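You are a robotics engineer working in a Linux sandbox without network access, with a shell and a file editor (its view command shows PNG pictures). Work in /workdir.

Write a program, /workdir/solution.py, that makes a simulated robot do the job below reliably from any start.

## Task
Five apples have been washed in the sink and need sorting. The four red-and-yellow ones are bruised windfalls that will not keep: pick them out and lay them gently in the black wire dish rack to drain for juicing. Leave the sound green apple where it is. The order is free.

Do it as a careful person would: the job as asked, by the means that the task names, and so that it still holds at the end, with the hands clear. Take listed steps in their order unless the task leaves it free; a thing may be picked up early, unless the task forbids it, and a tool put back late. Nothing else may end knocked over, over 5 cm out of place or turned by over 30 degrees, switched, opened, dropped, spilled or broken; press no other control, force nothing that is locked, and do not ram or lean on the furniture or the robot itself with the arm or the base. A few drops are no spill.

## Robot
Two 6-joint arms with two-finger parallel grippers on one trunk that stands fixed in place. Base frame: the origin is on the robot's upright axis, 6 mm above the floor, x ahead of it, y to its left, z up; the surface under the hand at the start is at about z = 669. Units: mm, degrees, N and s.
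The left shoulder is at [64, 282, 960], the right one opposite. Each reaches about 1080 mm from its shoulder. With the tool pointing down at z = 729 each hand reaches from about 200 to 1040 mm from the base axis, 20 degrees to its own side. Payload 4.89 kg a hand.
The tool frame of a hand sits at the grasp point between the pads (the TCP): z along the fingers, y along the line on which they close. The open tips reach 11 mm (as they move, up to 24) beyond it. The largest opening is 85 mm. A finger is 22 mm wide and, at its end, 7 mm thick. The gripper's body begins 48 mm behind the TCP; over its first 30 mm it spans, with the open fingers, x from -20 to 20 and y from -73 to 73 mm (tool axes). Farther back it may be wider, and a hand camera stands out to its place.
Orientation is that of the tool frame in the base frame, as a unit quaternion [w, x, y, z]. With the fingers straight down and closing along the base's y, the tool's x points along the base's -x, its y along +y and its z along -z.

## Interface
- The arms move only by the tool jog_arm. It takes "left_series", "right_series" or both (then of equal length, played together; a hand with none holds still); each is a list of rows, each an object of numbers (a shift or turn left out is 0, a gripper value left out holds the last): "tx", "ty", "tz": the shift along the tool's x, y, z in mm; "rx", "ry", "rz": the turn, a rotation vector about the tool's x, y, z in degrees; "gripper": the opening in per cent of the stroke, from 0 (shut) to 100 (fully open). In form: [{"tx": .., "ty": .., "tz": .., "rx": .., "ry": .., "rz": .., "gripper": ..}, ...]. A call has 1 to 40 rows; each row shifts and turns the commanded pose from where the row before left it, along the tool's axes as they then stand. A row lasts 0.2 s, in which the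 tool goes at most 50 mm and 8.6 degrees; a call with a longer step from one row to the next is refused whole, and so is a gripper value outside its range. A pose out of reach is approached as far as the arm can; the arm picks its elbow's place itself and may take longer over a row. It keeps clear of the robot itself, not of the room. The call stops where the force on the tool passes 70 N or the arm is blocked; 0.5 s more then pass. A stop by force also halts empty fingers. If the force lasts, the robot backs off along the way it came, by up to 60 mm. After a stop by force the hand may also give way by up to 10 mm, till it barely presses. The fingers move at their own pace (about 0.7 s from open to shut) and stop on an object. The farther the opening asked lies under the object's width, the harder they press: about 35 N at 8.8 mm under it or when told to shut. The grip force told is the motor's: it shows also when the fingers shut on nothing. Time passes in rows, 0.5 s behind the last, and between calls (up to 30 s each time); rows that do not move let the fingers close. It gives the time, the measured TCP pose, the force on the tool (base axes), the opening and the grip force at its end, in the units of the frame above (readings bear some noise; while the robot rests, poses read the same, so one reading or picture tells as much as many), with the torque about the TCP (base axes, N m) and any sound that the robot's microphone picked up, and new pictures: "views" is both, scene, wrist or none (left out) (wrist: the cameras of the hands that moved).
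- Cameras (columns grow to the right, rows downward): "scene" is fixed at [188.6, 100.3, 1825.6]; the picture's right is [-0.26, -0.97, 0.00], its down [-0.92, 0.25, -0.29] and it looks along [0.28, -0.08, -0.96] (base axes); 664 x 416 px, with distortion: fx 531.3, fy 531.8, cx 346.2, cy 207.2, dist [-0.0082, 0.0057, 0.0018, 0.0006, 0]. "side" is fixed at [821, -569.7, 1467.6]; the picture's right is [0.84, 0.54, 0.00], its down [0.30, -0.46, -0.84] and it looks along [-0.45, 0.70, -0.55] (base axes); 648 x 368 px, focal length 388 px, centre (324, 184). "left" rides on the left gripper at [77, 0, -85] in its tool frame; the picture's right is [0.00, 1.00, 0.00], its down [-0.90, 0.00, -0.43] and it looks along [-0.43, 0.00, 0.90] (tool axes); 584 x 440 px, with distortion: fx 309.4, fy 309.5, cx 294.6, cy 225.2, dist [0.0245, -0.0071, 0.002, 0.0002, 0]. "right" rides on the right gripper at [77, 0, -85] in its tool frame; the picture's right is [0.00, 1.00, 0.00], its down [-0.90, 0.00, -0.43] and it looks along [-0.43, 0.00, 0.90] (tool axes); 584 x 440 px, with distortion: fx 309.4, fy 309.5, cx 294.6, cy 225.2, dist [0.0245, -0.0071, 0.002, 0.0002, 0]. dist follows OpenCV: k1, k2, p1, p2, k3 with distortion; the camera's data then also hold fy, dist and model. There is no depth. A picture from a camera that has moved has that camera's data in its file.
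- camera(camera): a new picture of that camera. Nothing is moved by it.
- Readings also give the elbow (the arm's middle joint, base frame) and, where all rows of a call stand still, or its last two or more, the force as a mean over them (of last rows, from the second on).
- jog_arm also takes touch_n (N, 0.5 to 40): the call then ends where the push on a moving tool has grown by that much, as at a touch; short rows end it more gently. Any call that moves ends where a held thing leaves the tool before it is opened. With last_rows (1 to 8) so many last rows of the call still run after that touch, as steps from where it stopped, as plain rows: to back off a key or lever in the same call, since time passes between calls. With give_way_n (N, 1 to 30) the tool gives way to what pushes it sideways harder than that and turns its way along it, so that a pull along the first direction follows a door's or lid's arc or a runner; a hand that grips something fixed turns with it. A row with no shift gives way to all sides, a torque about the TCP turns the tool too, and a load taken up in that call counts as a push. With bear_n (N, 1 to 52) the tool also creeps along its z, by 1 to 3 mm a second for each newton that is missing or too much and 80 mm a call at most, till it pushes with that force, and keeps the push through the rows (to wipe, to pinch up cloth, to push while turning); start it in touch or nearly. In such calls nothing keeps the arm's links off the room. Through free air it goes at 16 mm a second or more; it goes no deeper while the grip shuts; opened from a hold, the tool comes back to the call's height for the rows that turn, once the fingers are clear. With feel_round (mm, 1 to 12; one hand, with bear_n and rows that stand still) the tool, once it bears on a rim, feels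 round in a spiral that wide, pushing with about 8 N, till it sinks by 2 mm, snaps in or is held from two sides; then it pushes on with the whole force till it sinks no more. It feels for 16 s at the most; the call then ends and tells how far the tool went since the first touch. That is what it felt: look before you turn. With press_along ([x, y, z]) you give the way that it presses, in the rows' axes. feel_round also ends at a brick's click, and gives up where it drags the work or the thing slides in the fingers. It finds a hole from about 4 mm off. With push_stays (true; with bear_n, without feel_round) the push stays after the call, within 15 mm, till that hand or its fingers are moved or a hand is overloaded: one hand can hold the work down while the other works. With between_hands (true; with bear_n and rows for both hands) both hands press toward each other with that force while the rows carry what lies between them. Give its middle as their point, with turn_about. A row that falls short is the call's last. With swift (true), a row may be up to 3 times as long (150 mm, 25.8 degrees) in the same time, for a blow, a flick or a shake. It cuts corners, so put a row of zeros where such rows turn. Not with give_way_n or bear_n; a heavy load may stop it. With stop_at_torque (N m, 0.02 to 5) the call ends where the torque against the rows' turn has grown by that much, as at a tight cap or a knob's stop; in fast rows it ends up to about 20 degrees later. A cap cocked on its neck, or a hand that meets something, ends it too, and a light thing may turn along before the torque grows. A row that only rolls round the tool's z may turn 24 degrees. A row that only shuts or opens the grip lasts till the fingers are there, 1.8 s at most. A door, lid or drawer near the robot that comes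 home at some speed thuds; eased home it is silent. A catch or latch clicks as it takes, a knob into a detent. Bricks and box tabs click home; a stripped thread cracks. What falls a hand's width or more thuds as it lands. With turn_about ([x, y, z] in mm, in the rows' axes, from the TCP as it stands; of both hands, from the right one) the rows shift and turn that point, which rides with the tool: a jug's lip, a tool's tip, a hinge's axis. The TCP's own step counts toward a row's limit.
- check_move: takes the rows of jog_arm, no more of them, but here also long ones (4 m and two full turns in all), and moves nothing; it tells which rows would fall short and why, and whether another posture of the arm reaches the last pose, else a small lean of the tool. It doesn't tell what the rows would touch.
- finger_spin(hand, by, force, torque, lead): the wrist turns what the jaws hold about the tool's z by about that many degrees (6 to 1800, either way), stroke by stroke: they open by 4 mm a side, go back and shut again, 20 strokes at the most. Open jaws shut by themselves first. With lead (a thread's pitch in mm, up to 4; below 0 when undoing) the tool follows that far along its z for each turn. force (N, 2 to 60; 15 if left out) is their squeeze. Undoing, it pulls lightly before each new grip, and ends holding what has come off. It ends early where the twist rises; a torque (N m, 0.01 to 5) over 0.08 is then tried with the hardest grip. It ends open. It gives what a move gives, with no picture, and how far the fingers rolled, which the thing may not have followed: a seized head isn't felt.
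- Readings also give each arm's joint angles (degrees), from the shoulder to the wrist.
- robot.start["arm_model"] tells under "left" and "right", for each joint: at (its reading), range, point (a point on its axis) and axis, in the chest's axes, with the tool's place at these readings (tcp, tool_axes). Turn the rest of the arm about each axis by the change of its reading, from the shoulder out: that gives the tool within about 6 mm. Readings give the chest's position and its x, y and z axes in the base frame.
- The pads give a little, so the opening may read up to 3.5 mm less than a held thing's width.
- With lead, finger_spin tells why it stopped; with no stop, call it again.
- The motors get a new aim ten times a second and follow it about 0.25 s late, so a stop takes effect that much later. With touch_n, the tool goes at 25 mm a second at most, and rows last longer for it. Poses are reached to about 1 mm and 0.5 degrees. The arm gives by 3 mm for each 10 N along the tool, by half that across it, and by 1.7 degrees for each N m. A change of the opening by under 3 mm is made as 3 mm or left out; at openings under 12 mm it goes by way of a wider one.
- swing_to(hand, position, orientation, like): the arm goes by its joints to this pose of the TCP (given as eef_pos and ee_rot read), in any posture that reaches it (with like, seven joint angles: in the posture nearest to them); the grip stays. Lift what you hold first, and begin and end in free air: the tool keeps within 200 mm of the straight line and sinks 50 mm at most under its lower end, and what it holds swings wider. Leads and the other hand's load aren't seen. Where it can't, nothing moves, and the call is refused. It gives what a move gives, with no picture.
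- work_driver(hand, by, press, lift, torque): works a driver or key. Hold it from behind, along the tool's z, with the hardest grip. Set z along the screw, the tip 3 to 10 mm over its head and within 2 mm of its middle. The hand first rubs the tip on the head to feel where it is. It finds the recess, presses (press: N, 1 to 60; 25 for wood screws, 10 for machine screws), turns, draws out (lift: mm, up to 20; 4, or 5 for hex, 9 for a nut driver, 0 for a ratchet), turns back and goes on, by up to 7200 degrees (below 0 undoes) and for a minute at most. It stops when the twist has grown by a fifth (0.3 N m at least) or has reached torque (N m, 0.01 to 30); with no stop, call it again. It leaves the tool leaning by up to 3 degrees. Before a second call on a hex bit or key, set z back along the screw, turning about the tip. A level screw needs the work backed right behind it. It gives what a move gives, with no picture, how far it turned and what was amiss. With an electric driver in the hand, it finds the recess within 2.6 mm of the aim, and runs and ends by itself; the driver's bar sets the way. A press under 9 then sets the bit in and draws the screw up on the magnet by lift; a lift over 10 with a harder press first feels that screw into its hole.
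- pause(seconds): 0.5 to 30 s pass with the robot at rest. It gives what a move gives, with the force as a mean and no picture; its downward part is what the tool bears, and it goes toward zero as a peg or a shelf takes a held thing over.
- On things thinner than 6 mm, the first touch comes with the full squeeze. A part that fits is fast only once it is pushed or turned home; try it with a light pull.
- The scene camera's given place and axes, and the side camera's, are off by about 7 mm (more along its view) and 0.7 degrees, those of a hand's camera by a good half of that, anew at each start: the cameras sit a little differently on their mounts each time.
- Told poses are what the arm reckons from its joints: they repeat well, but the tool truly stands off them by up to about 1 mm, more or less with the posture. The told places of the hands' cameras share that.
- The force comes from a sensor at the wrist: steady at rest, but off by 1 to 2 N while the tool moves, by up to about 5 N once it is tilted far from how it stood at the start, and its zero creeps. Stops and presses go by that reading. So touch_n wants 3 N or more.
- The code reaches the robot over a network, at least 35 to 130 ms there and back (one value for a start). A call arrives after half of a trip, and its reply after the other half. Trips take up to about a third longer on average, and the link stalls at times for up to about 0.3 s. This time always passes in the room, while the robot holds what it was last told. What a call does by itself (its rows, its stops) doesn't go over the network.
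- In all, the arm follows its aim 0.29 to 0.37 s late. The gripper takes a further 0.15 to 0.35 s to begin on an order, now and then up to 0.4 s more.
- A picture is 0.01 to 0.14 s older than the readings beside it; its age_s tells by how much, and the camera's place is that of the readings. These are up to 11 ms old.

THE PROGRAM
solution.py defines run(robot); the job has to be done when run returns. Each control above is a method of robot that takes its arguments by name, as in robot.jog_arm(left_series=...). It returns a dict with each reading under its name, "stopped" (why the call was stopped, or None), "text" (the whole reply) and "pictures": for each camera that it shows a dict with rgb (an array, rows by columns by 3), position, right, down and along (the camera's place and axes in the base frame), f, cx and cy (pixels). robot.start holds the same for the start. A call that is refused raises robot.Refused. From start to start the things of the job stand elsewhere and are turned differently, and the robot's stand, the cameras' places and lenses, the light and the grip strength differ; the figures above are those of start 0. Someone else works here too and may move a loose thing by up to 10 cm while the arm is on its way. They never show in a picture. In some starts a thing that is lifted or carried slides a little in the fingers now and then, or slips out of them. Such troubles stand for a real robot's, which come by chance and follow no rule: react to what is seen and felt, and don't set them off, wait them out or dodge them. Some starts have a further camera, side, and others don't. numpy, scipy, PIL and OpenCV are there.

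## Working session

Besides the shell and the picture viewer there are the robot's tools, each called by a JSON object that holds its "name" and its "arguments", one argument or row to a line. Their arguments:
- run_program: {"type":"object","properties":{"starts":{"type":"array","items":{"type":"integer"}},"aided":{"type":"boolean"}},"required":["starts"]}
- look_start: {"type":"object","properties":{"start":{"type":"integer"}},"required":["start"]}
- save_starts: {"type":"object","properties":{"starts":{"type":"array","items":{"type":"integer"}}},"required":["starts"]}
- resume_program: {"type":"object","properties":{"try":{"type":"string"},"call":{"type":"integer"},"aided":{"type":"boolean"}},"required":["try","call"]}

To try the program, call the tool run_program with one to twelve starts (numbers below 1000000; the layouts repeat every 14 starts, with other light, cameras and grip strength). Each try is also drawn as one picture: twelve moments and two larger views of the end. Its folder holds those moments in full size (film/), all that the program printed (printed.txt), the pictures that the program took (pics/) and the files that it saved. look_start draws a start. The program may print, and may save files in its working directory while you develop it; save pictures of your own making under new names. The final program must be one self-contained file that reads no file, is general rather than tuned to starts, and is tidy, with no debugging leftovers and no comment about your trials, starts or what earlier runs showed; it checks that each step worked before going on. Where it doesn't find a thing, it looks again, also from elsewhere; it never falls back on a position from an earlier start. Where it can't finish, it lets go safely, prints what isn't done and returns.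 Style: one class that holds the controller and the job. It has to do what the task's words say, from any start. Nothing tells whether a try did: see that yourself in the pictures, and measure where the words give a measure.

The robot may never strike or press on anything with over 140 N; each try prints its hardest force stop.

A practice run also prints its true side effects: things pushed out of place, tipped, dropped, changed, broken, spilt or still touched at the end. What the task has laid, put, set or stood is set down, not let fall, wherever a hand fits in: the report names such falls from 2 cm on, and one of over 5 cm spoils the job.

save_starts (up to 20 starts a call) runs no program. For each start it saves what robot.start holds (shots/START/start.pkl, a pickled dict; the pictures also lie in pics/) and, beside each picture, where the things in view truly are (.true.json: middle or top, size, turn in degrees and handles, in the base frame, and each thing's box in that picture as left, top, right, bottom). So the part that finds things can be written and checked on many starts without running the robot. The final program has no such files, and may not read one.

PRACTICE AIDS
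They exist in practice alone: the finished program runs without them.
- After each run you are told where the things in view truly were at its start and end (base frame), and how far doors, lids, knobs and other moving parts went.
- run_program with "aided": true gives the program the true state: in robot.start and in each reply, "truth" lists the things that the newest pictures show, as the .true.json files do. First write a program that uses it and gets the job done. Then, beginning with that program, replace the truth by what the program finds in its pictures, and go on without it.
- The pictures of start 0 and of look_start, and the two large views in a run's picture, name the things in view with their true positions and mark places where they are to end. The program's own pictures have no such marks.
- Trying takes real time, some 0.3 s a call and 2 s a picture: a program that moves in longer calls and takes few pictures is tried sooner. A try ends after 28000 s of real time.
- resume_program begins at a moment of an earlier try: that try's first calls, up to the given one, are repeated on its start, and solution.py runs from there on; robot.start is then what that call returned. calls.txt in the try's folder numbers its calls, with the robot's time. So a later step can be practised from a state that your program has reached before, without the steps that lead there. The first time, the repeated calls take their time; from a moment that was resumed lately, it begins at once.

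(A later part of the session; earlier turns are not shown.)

{"name": "run_program", "arguments": {
  "starts": [5012,5013,5014,5015,31420,31421,31422,77707,77708,77709,900012,900013]
}}

```text
start 5012: the program ran to its end; ended at 353 s after 153 calls; force stops 0; side effects: none; picture: runs/015_start5012/film.png
truly, at the start (base frame, mm): windfall apple middle [441.0, 89.0, 704.0], turned -175.0 degrees; dish rack top [565.0, 343.0, 861.0], turned 13.0 degrees; windfall apple middle [456.0, -71.0, 704.0], turned -175.0 degrees; windfall apple middle [639.0, 102.0, 704.0], turned 3.0 degrees; windfall apple middle [695.0, 1.0, 704.0], turned -148.0 degrees; swivel spout middle [774.0, -205.0, 1089.0], turned to 0.0 degrees (shut -50.0, open 30.0); cutlery pot middle [450.0, 377.0, 912.0], turned 21.0 degrees; dish rack middle [507.0, 329.0, 890.0], turned 13.0 degrees; sponge pot middle [765.0, 394.0, 889.0], turned -175.0 degrees; tap lever middle [839.0, -235.0, 884.0], turned to -0.0 degrees (shut 0.0, open 50.0)
truly, at the end (base frame, mm): windfall apple middle [610.0, 288.0, 892.0], turned 145.0 degrees; dish rack top [565.0, 343.0, 861.0], turned 13.0 degrees; windfall apple middle [537.0, 394.0, 892.0], turned 115.0 degrees; windfall apple middle [528.0, 267.0, 892.0], turned -47.0 degrees; windfall apple middle [603.0, 417.0, 892.0], turned -151.0 degrees
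truly, parts that move: swivel spout turns from -50 (shut) to 30 (open) degrees: 0 at the start, 0 to 0 on the way, 0 at the end; tap lever turns from 0 (shut) to 50 (open) degrees: -0 at the start, -0 to -0 on the way, -0 at the end; gas bottle valve turns from 0 (shut) to 180 (open) degrees: 0 at the start, 0 to 0 on the way, 0 at the end
Done: the four windfalls lie in the dish rack.

start 5013: the program ran to its end; ended at 372 s after 163 calls; force stops 0; side effects: none; picture: runs/015_start5013/film.png
truly, at the start (base frame, mm): windfall apple middle [438.0, -41.0, 711.0], turned -15.0 degrees; dish rack top [491.0, 248.0, 868.0], turned -10.0 degrees; windfall apple middle [461.0, -126.0, 711.0], turned -177.0 degrees; windfall apple middle [665.0, 10.0, 712.0], turned -16.0 degrees; windfall apple middle [666.0, -108.0, 711.0], turned 174.0 degrees; swivel spout middle [762.0, -271.0, 1096.0], turned to 0.0 degrees (shut -50.0, open 30.0); cutlery pot middle [399.0, 326.0, 919.0], turned -2.0 degrees; dish rack middle [432.0, 259.0, 897.0], turned -10.0 degrees; tap lever middle [826.0, -303.0, 891.0], turned to -0.0 degrees (shut 0.0, open 50.0)
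truly, at the end (base frame, mm): windfall apple middle [555.0, 299.0, 899.0], turned -146.0 degrees; dish rack top [491.0, 248.0, 868.0], turned -10.0 degrees; windfall apple middle [510.0, 181.0, 899.0], turned 4.0 degrees; windfall apple middle [427.0, 196.0, 900.0], turned -26.0 degrees; windfall apple middle [483.0, 308.0, 899.0], turned 14.0 degrees
truly, parts that move: swivel spout turns from -50 (shut) to 30 (open) degrees: 0 at the start, 0 to 0 on the way, 0 at the end; tap lever turns from 0 (shut) to 50 (open) degrees: -0 at the start, -0 to -0 on the way, -0 at the end
Done: the four windfalls lie in the dish rack.

start 5014: the program ran to its end; ended at 358 s after 157 calls; force stops 0; side effects: none; picture: runs/015_start5014/film.png
truly, at the start (base frame, mm): windfall apple middle [446.0, -151.0, 708.0], turned 133.0 degrees; dish rack top [480.0, 205.0, 865.0], turned -8.0 degrees; windfall apple middle [551.0, -189.0, 708.0], turned 100.0 degrees; windfall apple middle [658.0, -48.0, 708.0], turned 106.0 degrees; windfall apple middle [668.0, -171.0, 708.0], turned 175.0 degrees; swivel spout middle [721.0, -345.0, 1093.0], turned to 0.0 degrees (shut -50.0, open 30.0); dish rack middle [420.0, 214.0, 893.0], turned -8.0 degrees; cutlery pot middle [389.0, 277.0, 915.0], turned 5.0 degrees; tap lever middle [784.0, -378.0, 887.0], turned to -0.0 degrees (shut 0.0, open 50.0); sponge pot middle [754.0, 254.0, 892.0], turned -179.0 degrees
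truly, at the end (base frame, mm): windfall apple middle [470.0, 263.0, 896.0], turned 140.0 degrees; dish rack top [480.0, 205.0, 865.0], turned -8.0 degrees; windfall apple middle [500.0, 137.0, 896.0], turned -69.0 degrees; windfall apple middle [416.0, 150.0, 896.0], turned 110.0 degrees; windfall apple middle [543.0, 258.0, 896.0], turned -35.0 degrees
truly, parts that move: swivel spout turns from -50 (shut) to 30 (open) degrees: 0 at the start, 0 to 0 on the way, 0 at the end; tap lever turns from 0 (shut) to 50 (open) degrees: -0 at the start, -0 to -0 on the way, -0 at the end; gas bottle valve turns from 0 (shut) to 180 (open) degrees: 0 at the start, 0 to 0 on the way, 0 at the end
Done: the four windfalls lie in the dish rack.

start 5015: the program ran to its end; ended at 371 s after 169 calls; force stops 0; side effects: none; picture: runs/015_start5015/film.png
truly, at the start (base frame, mm): windfall apple middle [481.0, -3.0, 697.0], turned 163.0 degrees; dish rack top [589.0, 267.0, 854.0], turned 88.0 degrees; windfall apple middle [427.0, -163.0, 697.0], turned 175.0 degrees; windfall apple middle [618.0, -34.0, 698.0], turned -5.0 degrees; windfall apple middle [603.0, -117.0, 697.0], turned -92.0 degrees; cutlery pot middle [526.0, 164.0, 905.0], turned 96.0 degrees; swivel spout middle [708.0, -349.0, 1082.0], turned to 0.0 degrees (shut -50.0, open 30.0); dish rack middle [587.0, 207.0, 883.0], turned 88.0 degrees
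truly, at the end (base frame, mm): windfall apple middle [652.0, 296.0, 885.0], turned 83.0 degrees; windfall apple middle [650.0, 214.0, 885.0], turned 73.0 degrees; windfall apple middle [527.0, 322.0, 886.0], turned -41.0 degrees; windfall apple middle [530.0, 251.0, 885.0], turned 58.0 degrees
truly, parts that move: swivel spout turns from -50 (shut) to 30 (open) degrees: 0 at the start, 0 to 0 on the way, 0 at the end; tap lever turns from 0 (shut) to 50 (open) degrees: -0 at the start, -0 to -0 on the way, -0 at the end; gas bottle valve turns from 0 (shut) to 180 (open) degrees: 0 at the start, 0 to 0 on the way, 0 at the end
Done: the four windfalls lie in the dish rack.

start 31420: the program ran to its end; ended at 349 s after 158 calls; force stops 0; side effects: none; picture: runs/015_start31420/film.png
truly, at the start (base frame, mm): windfall apple middle [400.0, -29.0, 706.0], turned -99.0 degrees; dish rack top [472.0, 144.0, 854.0], turned -29.0 degrees; windfall apple middle [400.0, -192.0, 705.0], turned 175.0 degrees; windfall apple middle [610.0, -99.0, 706.0], turned 112.0 degrees; windfall apple middle [550.0, -205.0, 706.0], turned 175.0 degrees; swivel spout middle [678.0, -378.0, 1091.0], turned to 0.0 degrees (shut -50.0, open 30.0); cutlery pot middle [405.0, 235.0, 909.0], turned -22.0 degrees; dish rack middle [419.0, 171.0, 883.0], turned -29.0 degrees; tap lever middle [737.0, -418.0, 885.0], turned to -0.0 degrees (shut 0.0, open 50.0)
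truly, at the end (base frame, mm): windfall apple middle [534.0, 145.0, 891.0], turned 153.0 degrees; dish rack top [472.0, 144.0, 854.0], turned -29.0 degrees; windfall apple middle [469.0, 181.0, 892.0], turned 56.0 degrees; windfall apple middle [392.0, 108.0, 880.0], turned 160.0 degrees; windfall apple middle [455.0, 54.0, 882.0], turned -34.0 degrees
truly, parts that move: swivel spout turns from -50 (shut) to 30 (open) degrees: 0 at the start, 0 to 0 on the way, 0 at the end; tap lever turns from 0 (shut) to 50 (open) degrees: -0 at the start, -0 to -0 on the way, -0 at the end
Done: the four windfalls lie in the dish rack.

start 31421: the program ran to its end; ended at 341 s after 147 calls; force stops 0; side effects: none; picture: runs/015_start31421/film.png
truly, at the start (base frame, mm): windfall apple middle [480.0, -73.0, 695.0], turned -11.0 degrees; dish rack top [494.0, 199.0, 852.0], turned -176.0 degrees; windfall apple middle [560.0, -162.0, 695.0], turned -176.0 degrees; windfall apple middle [697.0, 9.0, 696.0], turned -176.0 degrees; windfall apple middle [727.0, -124.0, 696.0], turned -158.0 degrees; dish rack middle [553.0, 203.0, 881.0], turned -176.0 degrees; cutlery pot middle [603.0, 147.0, 903.0], turned -168.0 degrees; sponge pot middle [792.0, 292.0, 880.0], turned -176.0 degrees; swivel spout middle [794.0, -307.0, 1081.0], turned to 0.0 degrees (shut -50.0, open 30.0)
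truly, at the end (base frame, mm): windfall apple middle [458.0, 261.0, 883.0], turned -51.0 degrees; dish rack top [494.0, 199.0, 852.0], turned -176.0 degrees; windfall apple middle [542.0, 267.0, 883.0], turned -6.0 degrees; windfall apple middle [515.0, 143.0, 884.0], turned 96.0 degrees; windfall apple middle [446.0, 135.0, 884.0], turned 173.0 degrees
truly, parts that move: swivel spout turns from -50 (shut) to 30 (open) degrees: 0 at the start, 0 to 0 on the way, 0 at the end; tap lever turns from 0 (shut) to 50 (open) degrees: -0 at the start, -0 to -0 on the way, -0 at the end
Done: the four windfalls lie in the dish rack.

start 31422: the program ran to its end; ended at 337 s after 155 calls; force stops 0; side effects: none; picture: runs/015_start31422/film.png
truly, at the start (base frame, mm): windfall apple middle [446.0, -112.0, 712.0], turned 116.0 degrees; dish rack top [491.0, 165.0, 869.0], turned 179.0 degrees; windfall apple middle [489.0, -200.0, 712.0], turned -89.0 degrees; windfall apple middle [662.0, -45.0, 712.0], turned 170.0 degrees; windfall apple middle [664.0, -139.0, 712.0], turned -19.0 degrees; cutlery pot middle [595.0, 103.0, 920.0], turned -173.0 degrees; dish rack middle [551.0, 164.0, 898.0], turned 179.0 degrees; swivel spout middle [741.0, -367.0, 1097.0], turned to 0.0 degrees (shut -50.0, open 30.0)
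truly, at the end (base frame, mm): windfall apple middle [462.0, 231.0, 900.0], turned 56.0 degrees; dish rack top [491.0, 165.0, 869.0], turned 179.0 degrees; windfall apple middle [509.0, 107.0, 900.0], turned -29.0 degrees; windfall apple middle [549.0, 231.0, 900.0], turned 171.0 degrees; windfall apple middle [437.0, 106.0, 900.0], turned -80.0 degrees
truly, parts that move: swivel spout turns from -50 (shut) to 30 (open) degrees: 0 at the start, 0 to 0 on the way, 0 at the end; tap lever turns from 0 (shut) to 50 (open) degrees: -0 at the start, -0 to -0 on the way, -0 at the end
Done: the four windfalls lie in the dish rack.

start 77707: the program ran to its end; ended at 335 s after 143 calls; force stops 0; side effects: none; picture: runs/015_start77707/film.png
truly, at the start (base frame, mm): windfall apple middle [529.0, -73.0, 712.0], turned -173.0 degrees; dish rack top [499.0, 129.0, 869.0], turned 174.0 degrees; windfall apple middle [440.0, -232.0, 712.0], turned 174.0 degrees; windfall apple middle [675.0, -106.0, 712.0], turned -125.0 degrees; windfall apple middle [628.0, -246.0, 712.0], turned 72.0 degrees; swivel spout middle [699.0, -424.0, 1097.0], turned to 0.0 degrees (shut -50.0, open 30.0); cutlery pot middle [597.0, 58.0, 919.0], turned -178.0 degrees; dish rack middle [559.0, 122.0, 897.0], turned 174.0 degrees
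truly, at the end (base frame, mm): windfall apple middle [516.0, 67.0, 900.0], turned 67.0 degrees; dish rack top [499.0, 129.0, 869.0], turned 174.0 degrees; windfall apple middle [561.0, 187.0, 900.0], turned -23.0 degrees; windfall apple middle [476.0, 200.0, 900.0], turned -48.0 degrees; windfall apple middle [444.0, 76.0, 900.0], turned 16.0 degrees
truly, parts that move: swivel spout turns from -50 (shut) to 30 (open) degrees: 0 at the start, 0 to 0 on the way, 0 at the end; tap lever turns from 0 (shut) to 50 (open) degrees: -0 at the start, -0 to -0 on the way, -0 at the end
Done: the four windfalls lie in the dish rack.

start 77708: the program ran to its end; ended at 343 s after 161 calls; force stops 0; side effects: none; picture: runs/015_start77708/film.png
truly, at the start (base frame, mm): windfall apple middle [454.0, -9.0, 703.0], turned -176.0 degrees; dish rack top [387.0, 195.0, 860.0], turned -168.0 degrees; windfall apple middle [464.0, -169.0, 702.0], turned -176.0 degrees; windfall apple middle [571.0, 7.0, 703.0], turned -165.0 degrees; windfall apple middle [703.0, -113.0, 703.0], turned -42.0 degrees; cutlery pot middle [502.0, 159.0, 910.0], turned -160.0 degrees; swivel spout middle [776.0, -311.0, 1088.0], turned to 0.0 degrees (shut -50.0, open 30.0); dish rack middle [445.0, 208.0, 888.0], turned -168.0 degrees; sponge pot middle [782.0, 288.0, 887.0], turned -176.0 degrees; tap lever middle [841.0, -341.0, 882.0], turned to -0.0 degrees (shut 0.0, open 50.0)
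truly, at the end (base frame, mm): windfall apple middle [420.0, 143.0, 891.0], turned 23.0 degrees; dish rack top [387.0, 195.0, 860.0], turned -168.0 degrees; windfall apple middle [347.0, 124.0, 890.0], turned -81.0 degrees; windfall apple middle [426.0, 271.0, 891.0], turned 177.0 degrees; windfall apple middle [344.0, 252.0, 891.0], turned 81.0 degrees
truly, parts that move: swivel spout turns from -50 (shut) to 30 (open) degrees: 0 at the start, 0 to 0 on the way, 0 at the end; tap lever turns from 0 (shut) to 50 (open) degrees: -0 at the start, -0 to -0 on the way, -0 at the end
Done: the four windfalls lie in the dish rack.

start 77709: the program ran to its end; ended at 363 s after 162 calls; force stops 0; side effects: none; picture: runs/015_start77709/film.png
truly, at the start (base frame, mm): windfall apple middle [453.0, 61.0, 715.0], turned 12.0 degrees; dish rack top [438.0, 263.0, 872.0], turned -174.0 degrees; windfall apple middle [450.0, -103.0, 714.0], turned -174.0 degrees; windfall apple middle [611.0, 64.0, 715.0], turned 15.0 degrees; windfall apple middle [661.0, -53.0, 715.0], turned 130.0 degrees; swivel spout middle [751.0, -235.0, 1100.0], turned to 0.0 degrees (shut -50.0, open 30.0); cutlery pot middle [549.0, 214.0, 922.0], turned -166.0 degrees; dish rack middle [498.0, 269.0, 900.0], turned -174.0 degrees; sponge pot middle [735.0, 364.0, 899.0], turned -174.0 degrees; tap lever middle [816.0, -264.0, 894.0], turned to -0.0 degrees (shut 0.0, open 50.0)
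truly, at the end (base frame, mm): windfall apple middle [402.0, 325.0, 903.0], turned 32.0 degrees; dish rack top [438.0, 263.0, 872.0], turned -174.0 degrees; windfall apple middle [486.0, 332.0, 902.0], turned 6.0 degrees; windfall apple middle [391.0, 197.0, 903.0], turned 105.0 degrees; windfall apple middle [463.0, 208.0, 903.0], turned 140.0 degrees
truly, parts that move: swivel spout turns from -50 (shut) to 30 (open) degrees: 0 at the start, 0 to 0 on the way, 0 at the end; tap lever turns from 0 (shut) to 50 (open) degrees: -0 at the start, -0 to -0 on the way, -0 at the end
Done: the four windfalls lie in the dish rack.

start 900012: the program ran to its end; ended at 338 s after 148 calls; force stops 0; side effects: none; picture: runs/015_start900012/film.png
truly, at the start (base frame, mm): windfall apple middle [454.0, -9.0, 702.0], turned -176.0 degrees; dish rack top [387.0, 195.0, 859.0], turned -168.0 degrees; windfall apple middle [464.0, -169.0, 702.0], turned -176.0 degrees; windfall apple middle [571.0, 7.0, 703.0], turned -165.0 degrees; windfall apple middle [703.0, -113.0, 703.0], turned -42.0 degrees; swivel spout middle [776.0, -311.0, 1088.0], turned to 0.0 degrees (shut -50.0, open 30.0); cutlery pot middle [502.0, 159.0, 910.0], turned -160.0 degrees; dish rack middle [445.0, 208.0, 888.0], turned -168.0 degrees
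truly, at the end (base frame, mm): windfall apple middle [426.0, 270.0, 890.0], turned 114.0 degrees; dish rack top [387.0, 195.0, 859.0], turned -168.0 degrees; windfall apple middle [347.0, 124.0, 890.0], turned -83.0 degrees; windfall apple middle [416.0, 144.0, 891.0], turned 99.0 degrees; windfall apple middle [344.0, 252.0, 891.0], turned 79.0 degrees
truly, parts that move: swivel spout turns from -50 (shut) to 30 (open) degrees: 0 at the start, 0 to 0 on the way, 0 at the end; tap lever turns from 0 (shut) to 50 (open) degrees: -0 at the start, -0 to -0 on the way, -0 at the end
Done: the four windfalls lie in the dish rack.

start 900013: the program ran to its end; ended at 359 s after 161 calls; force stops 0; side effects: none; picture: runs/015_start900013/film.png
truly, at the start (base frame, mm): windfall apple middle [453.0, 61.0, 703.0], turned 12.0 degrees; dish rack top [438.0, 263.0, 860.0], turned -174.0 degrees; windfall apple middle [450.0, -103.0, 703.0], turned -174.0 degrees; windfall apple middle [611.0, 64.0, 703.0], turned 15.0 degrees; windfall apple middle [661.0, -53.0, 703.0], turned 130.0 degrees; swivel spout middle [751.0, -235.0, 1088.0], turned to 0.0 degrees (shut -50.0, open 30.0); dish rack middle [498.0, 269.0, 888.0], turned -174.0 degrees; cutlery pot middle [549.0, 214.0, 910.0], turned -166.0 degrees; sponge pot middle [735.0, 364.0, 887.0], turned -174.0 degrees; tap lever middle [816.0, -264.0, 882.0], turned to -0.0 degrees (shut 0.0, open 50.0)
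truly, at the end (base frame, mm): windfall apple middle [402.0, 323.0, 891.0], turned 33.0 degrees; dish rack top [438.0, 263.0, 860.0], turned -174.0 degrees; windfall apple middle [463.0, 209.0, 891.0], turned -104.0 degrees; windfall apple middle [486.0, 332.0, 891.0], turned -15.0 degrees; windfall apple middle [392.0, 196.0, 891.0], turned 80.0 degrees
truly, parts that move: swivel spout turns from -50 (shut) to 30 (open) degrees: 0 at the start, 0 to 0 on the way, 0 at the end; tap lever turns from 0 (shut) to 50 (open) degrees: -0 at the start, -0 to -0 on the way, -0 at the end
Done: the four windfalls lie in the dish rack.
```

```bash
cd /workdir/dev && python3 - <<'E'
import glob,cv2,numpy as np
ims=[]
for d in sorted(glob.glob('../runs/013_*')+glob.glob('../runs/015_*')):
    im=cv2.imread(d+'/film.png')
    if im is None: continue
    t=im[400:600,960:1280].copy(); cv2.putText(t,d.split('start')[1],(5,190),0,.6,(0,255,255),2); ims.append(t)
print(len(ims)); ims+=[ims[0]*0]*(-len(ims)%5)
cv2.imwrite('ends.png',np.vstack([np.hstack(ims[i:i+5]) for i in range(0,len(ims),5)]))
E
diff main.py ../solution.py && echo final-is-main; grep -n "#" ../solution.py | grep -v -- "-----" | cut -c1-150
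```

```text
23
final-is-main
20:# The robot. VIEW_LINE is the camera's line of sight to the part of its picture clear of the fingers.
23:MOUNT_STIFFNESS = np.repeat([0.1, 1.0], 3)  # holds a fitted camera mount near the told one, px per mm or degree
29:RUN_IN = 135.0  # the hand covers this last stretch to and from an apple along its own axis
30:BARRED = 1000.0  # the cost of a pose that there is no room for
34:APPLE_REST = 35.5  # height of an apple's middle over what it lies on
36:# The sink's frame: origin in the drain of the apples' basin, x to the wall, y to the drainboard.
39:BASIN_LEVELS = [0, 30, 60, 110, 165]  # at these heights: the basin's half length, half width and corner radius
42:BACK_CORNER = np.array([150.0, 280.0, BASIN_DEPTH + 105])  # kept clear for what stands behind the rack
46:# The rack's frame: origin in the middle of its floor, x along it toward the plate prongs.
50:BAY_MIDDLE, BAY_HALF = np.array([60.0, 0.0, 0.0]), np.array([72.0, 92.0])  # the part beyond the cutlery pot
51:BERTHS = np.array([[42.0, 57.0], [113.0, 60.0], [90.0, -64.0], [6.0, -64.0]])  # two on each side of the prongs
```

View /workdir/dev/ends.png

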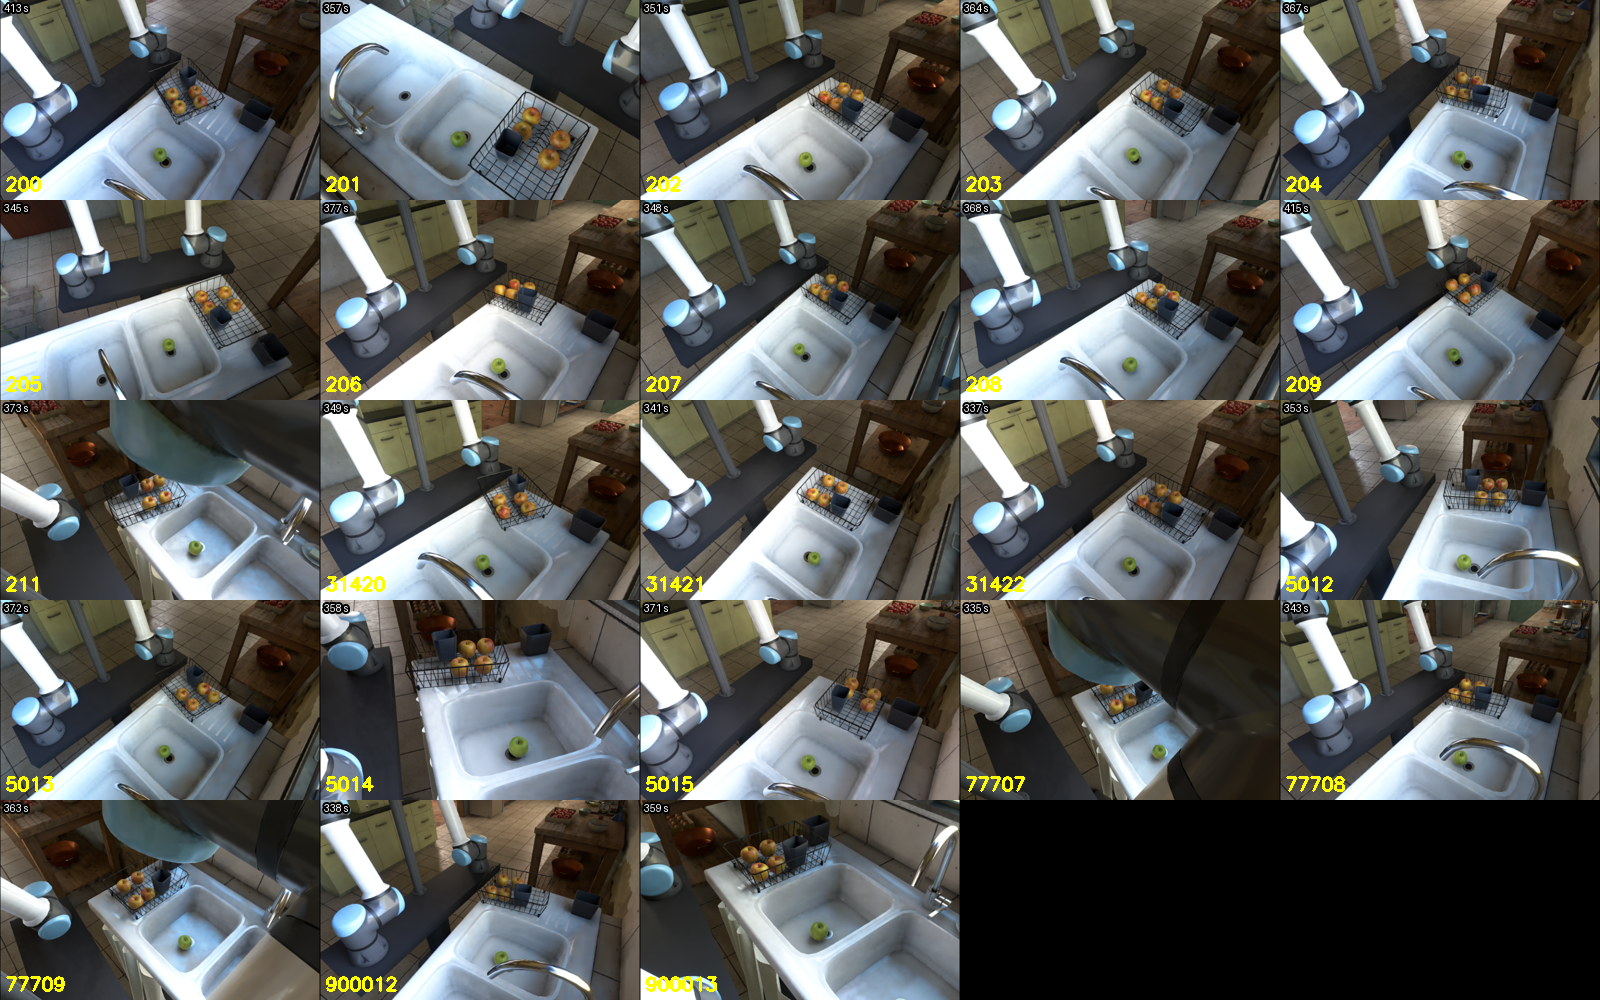

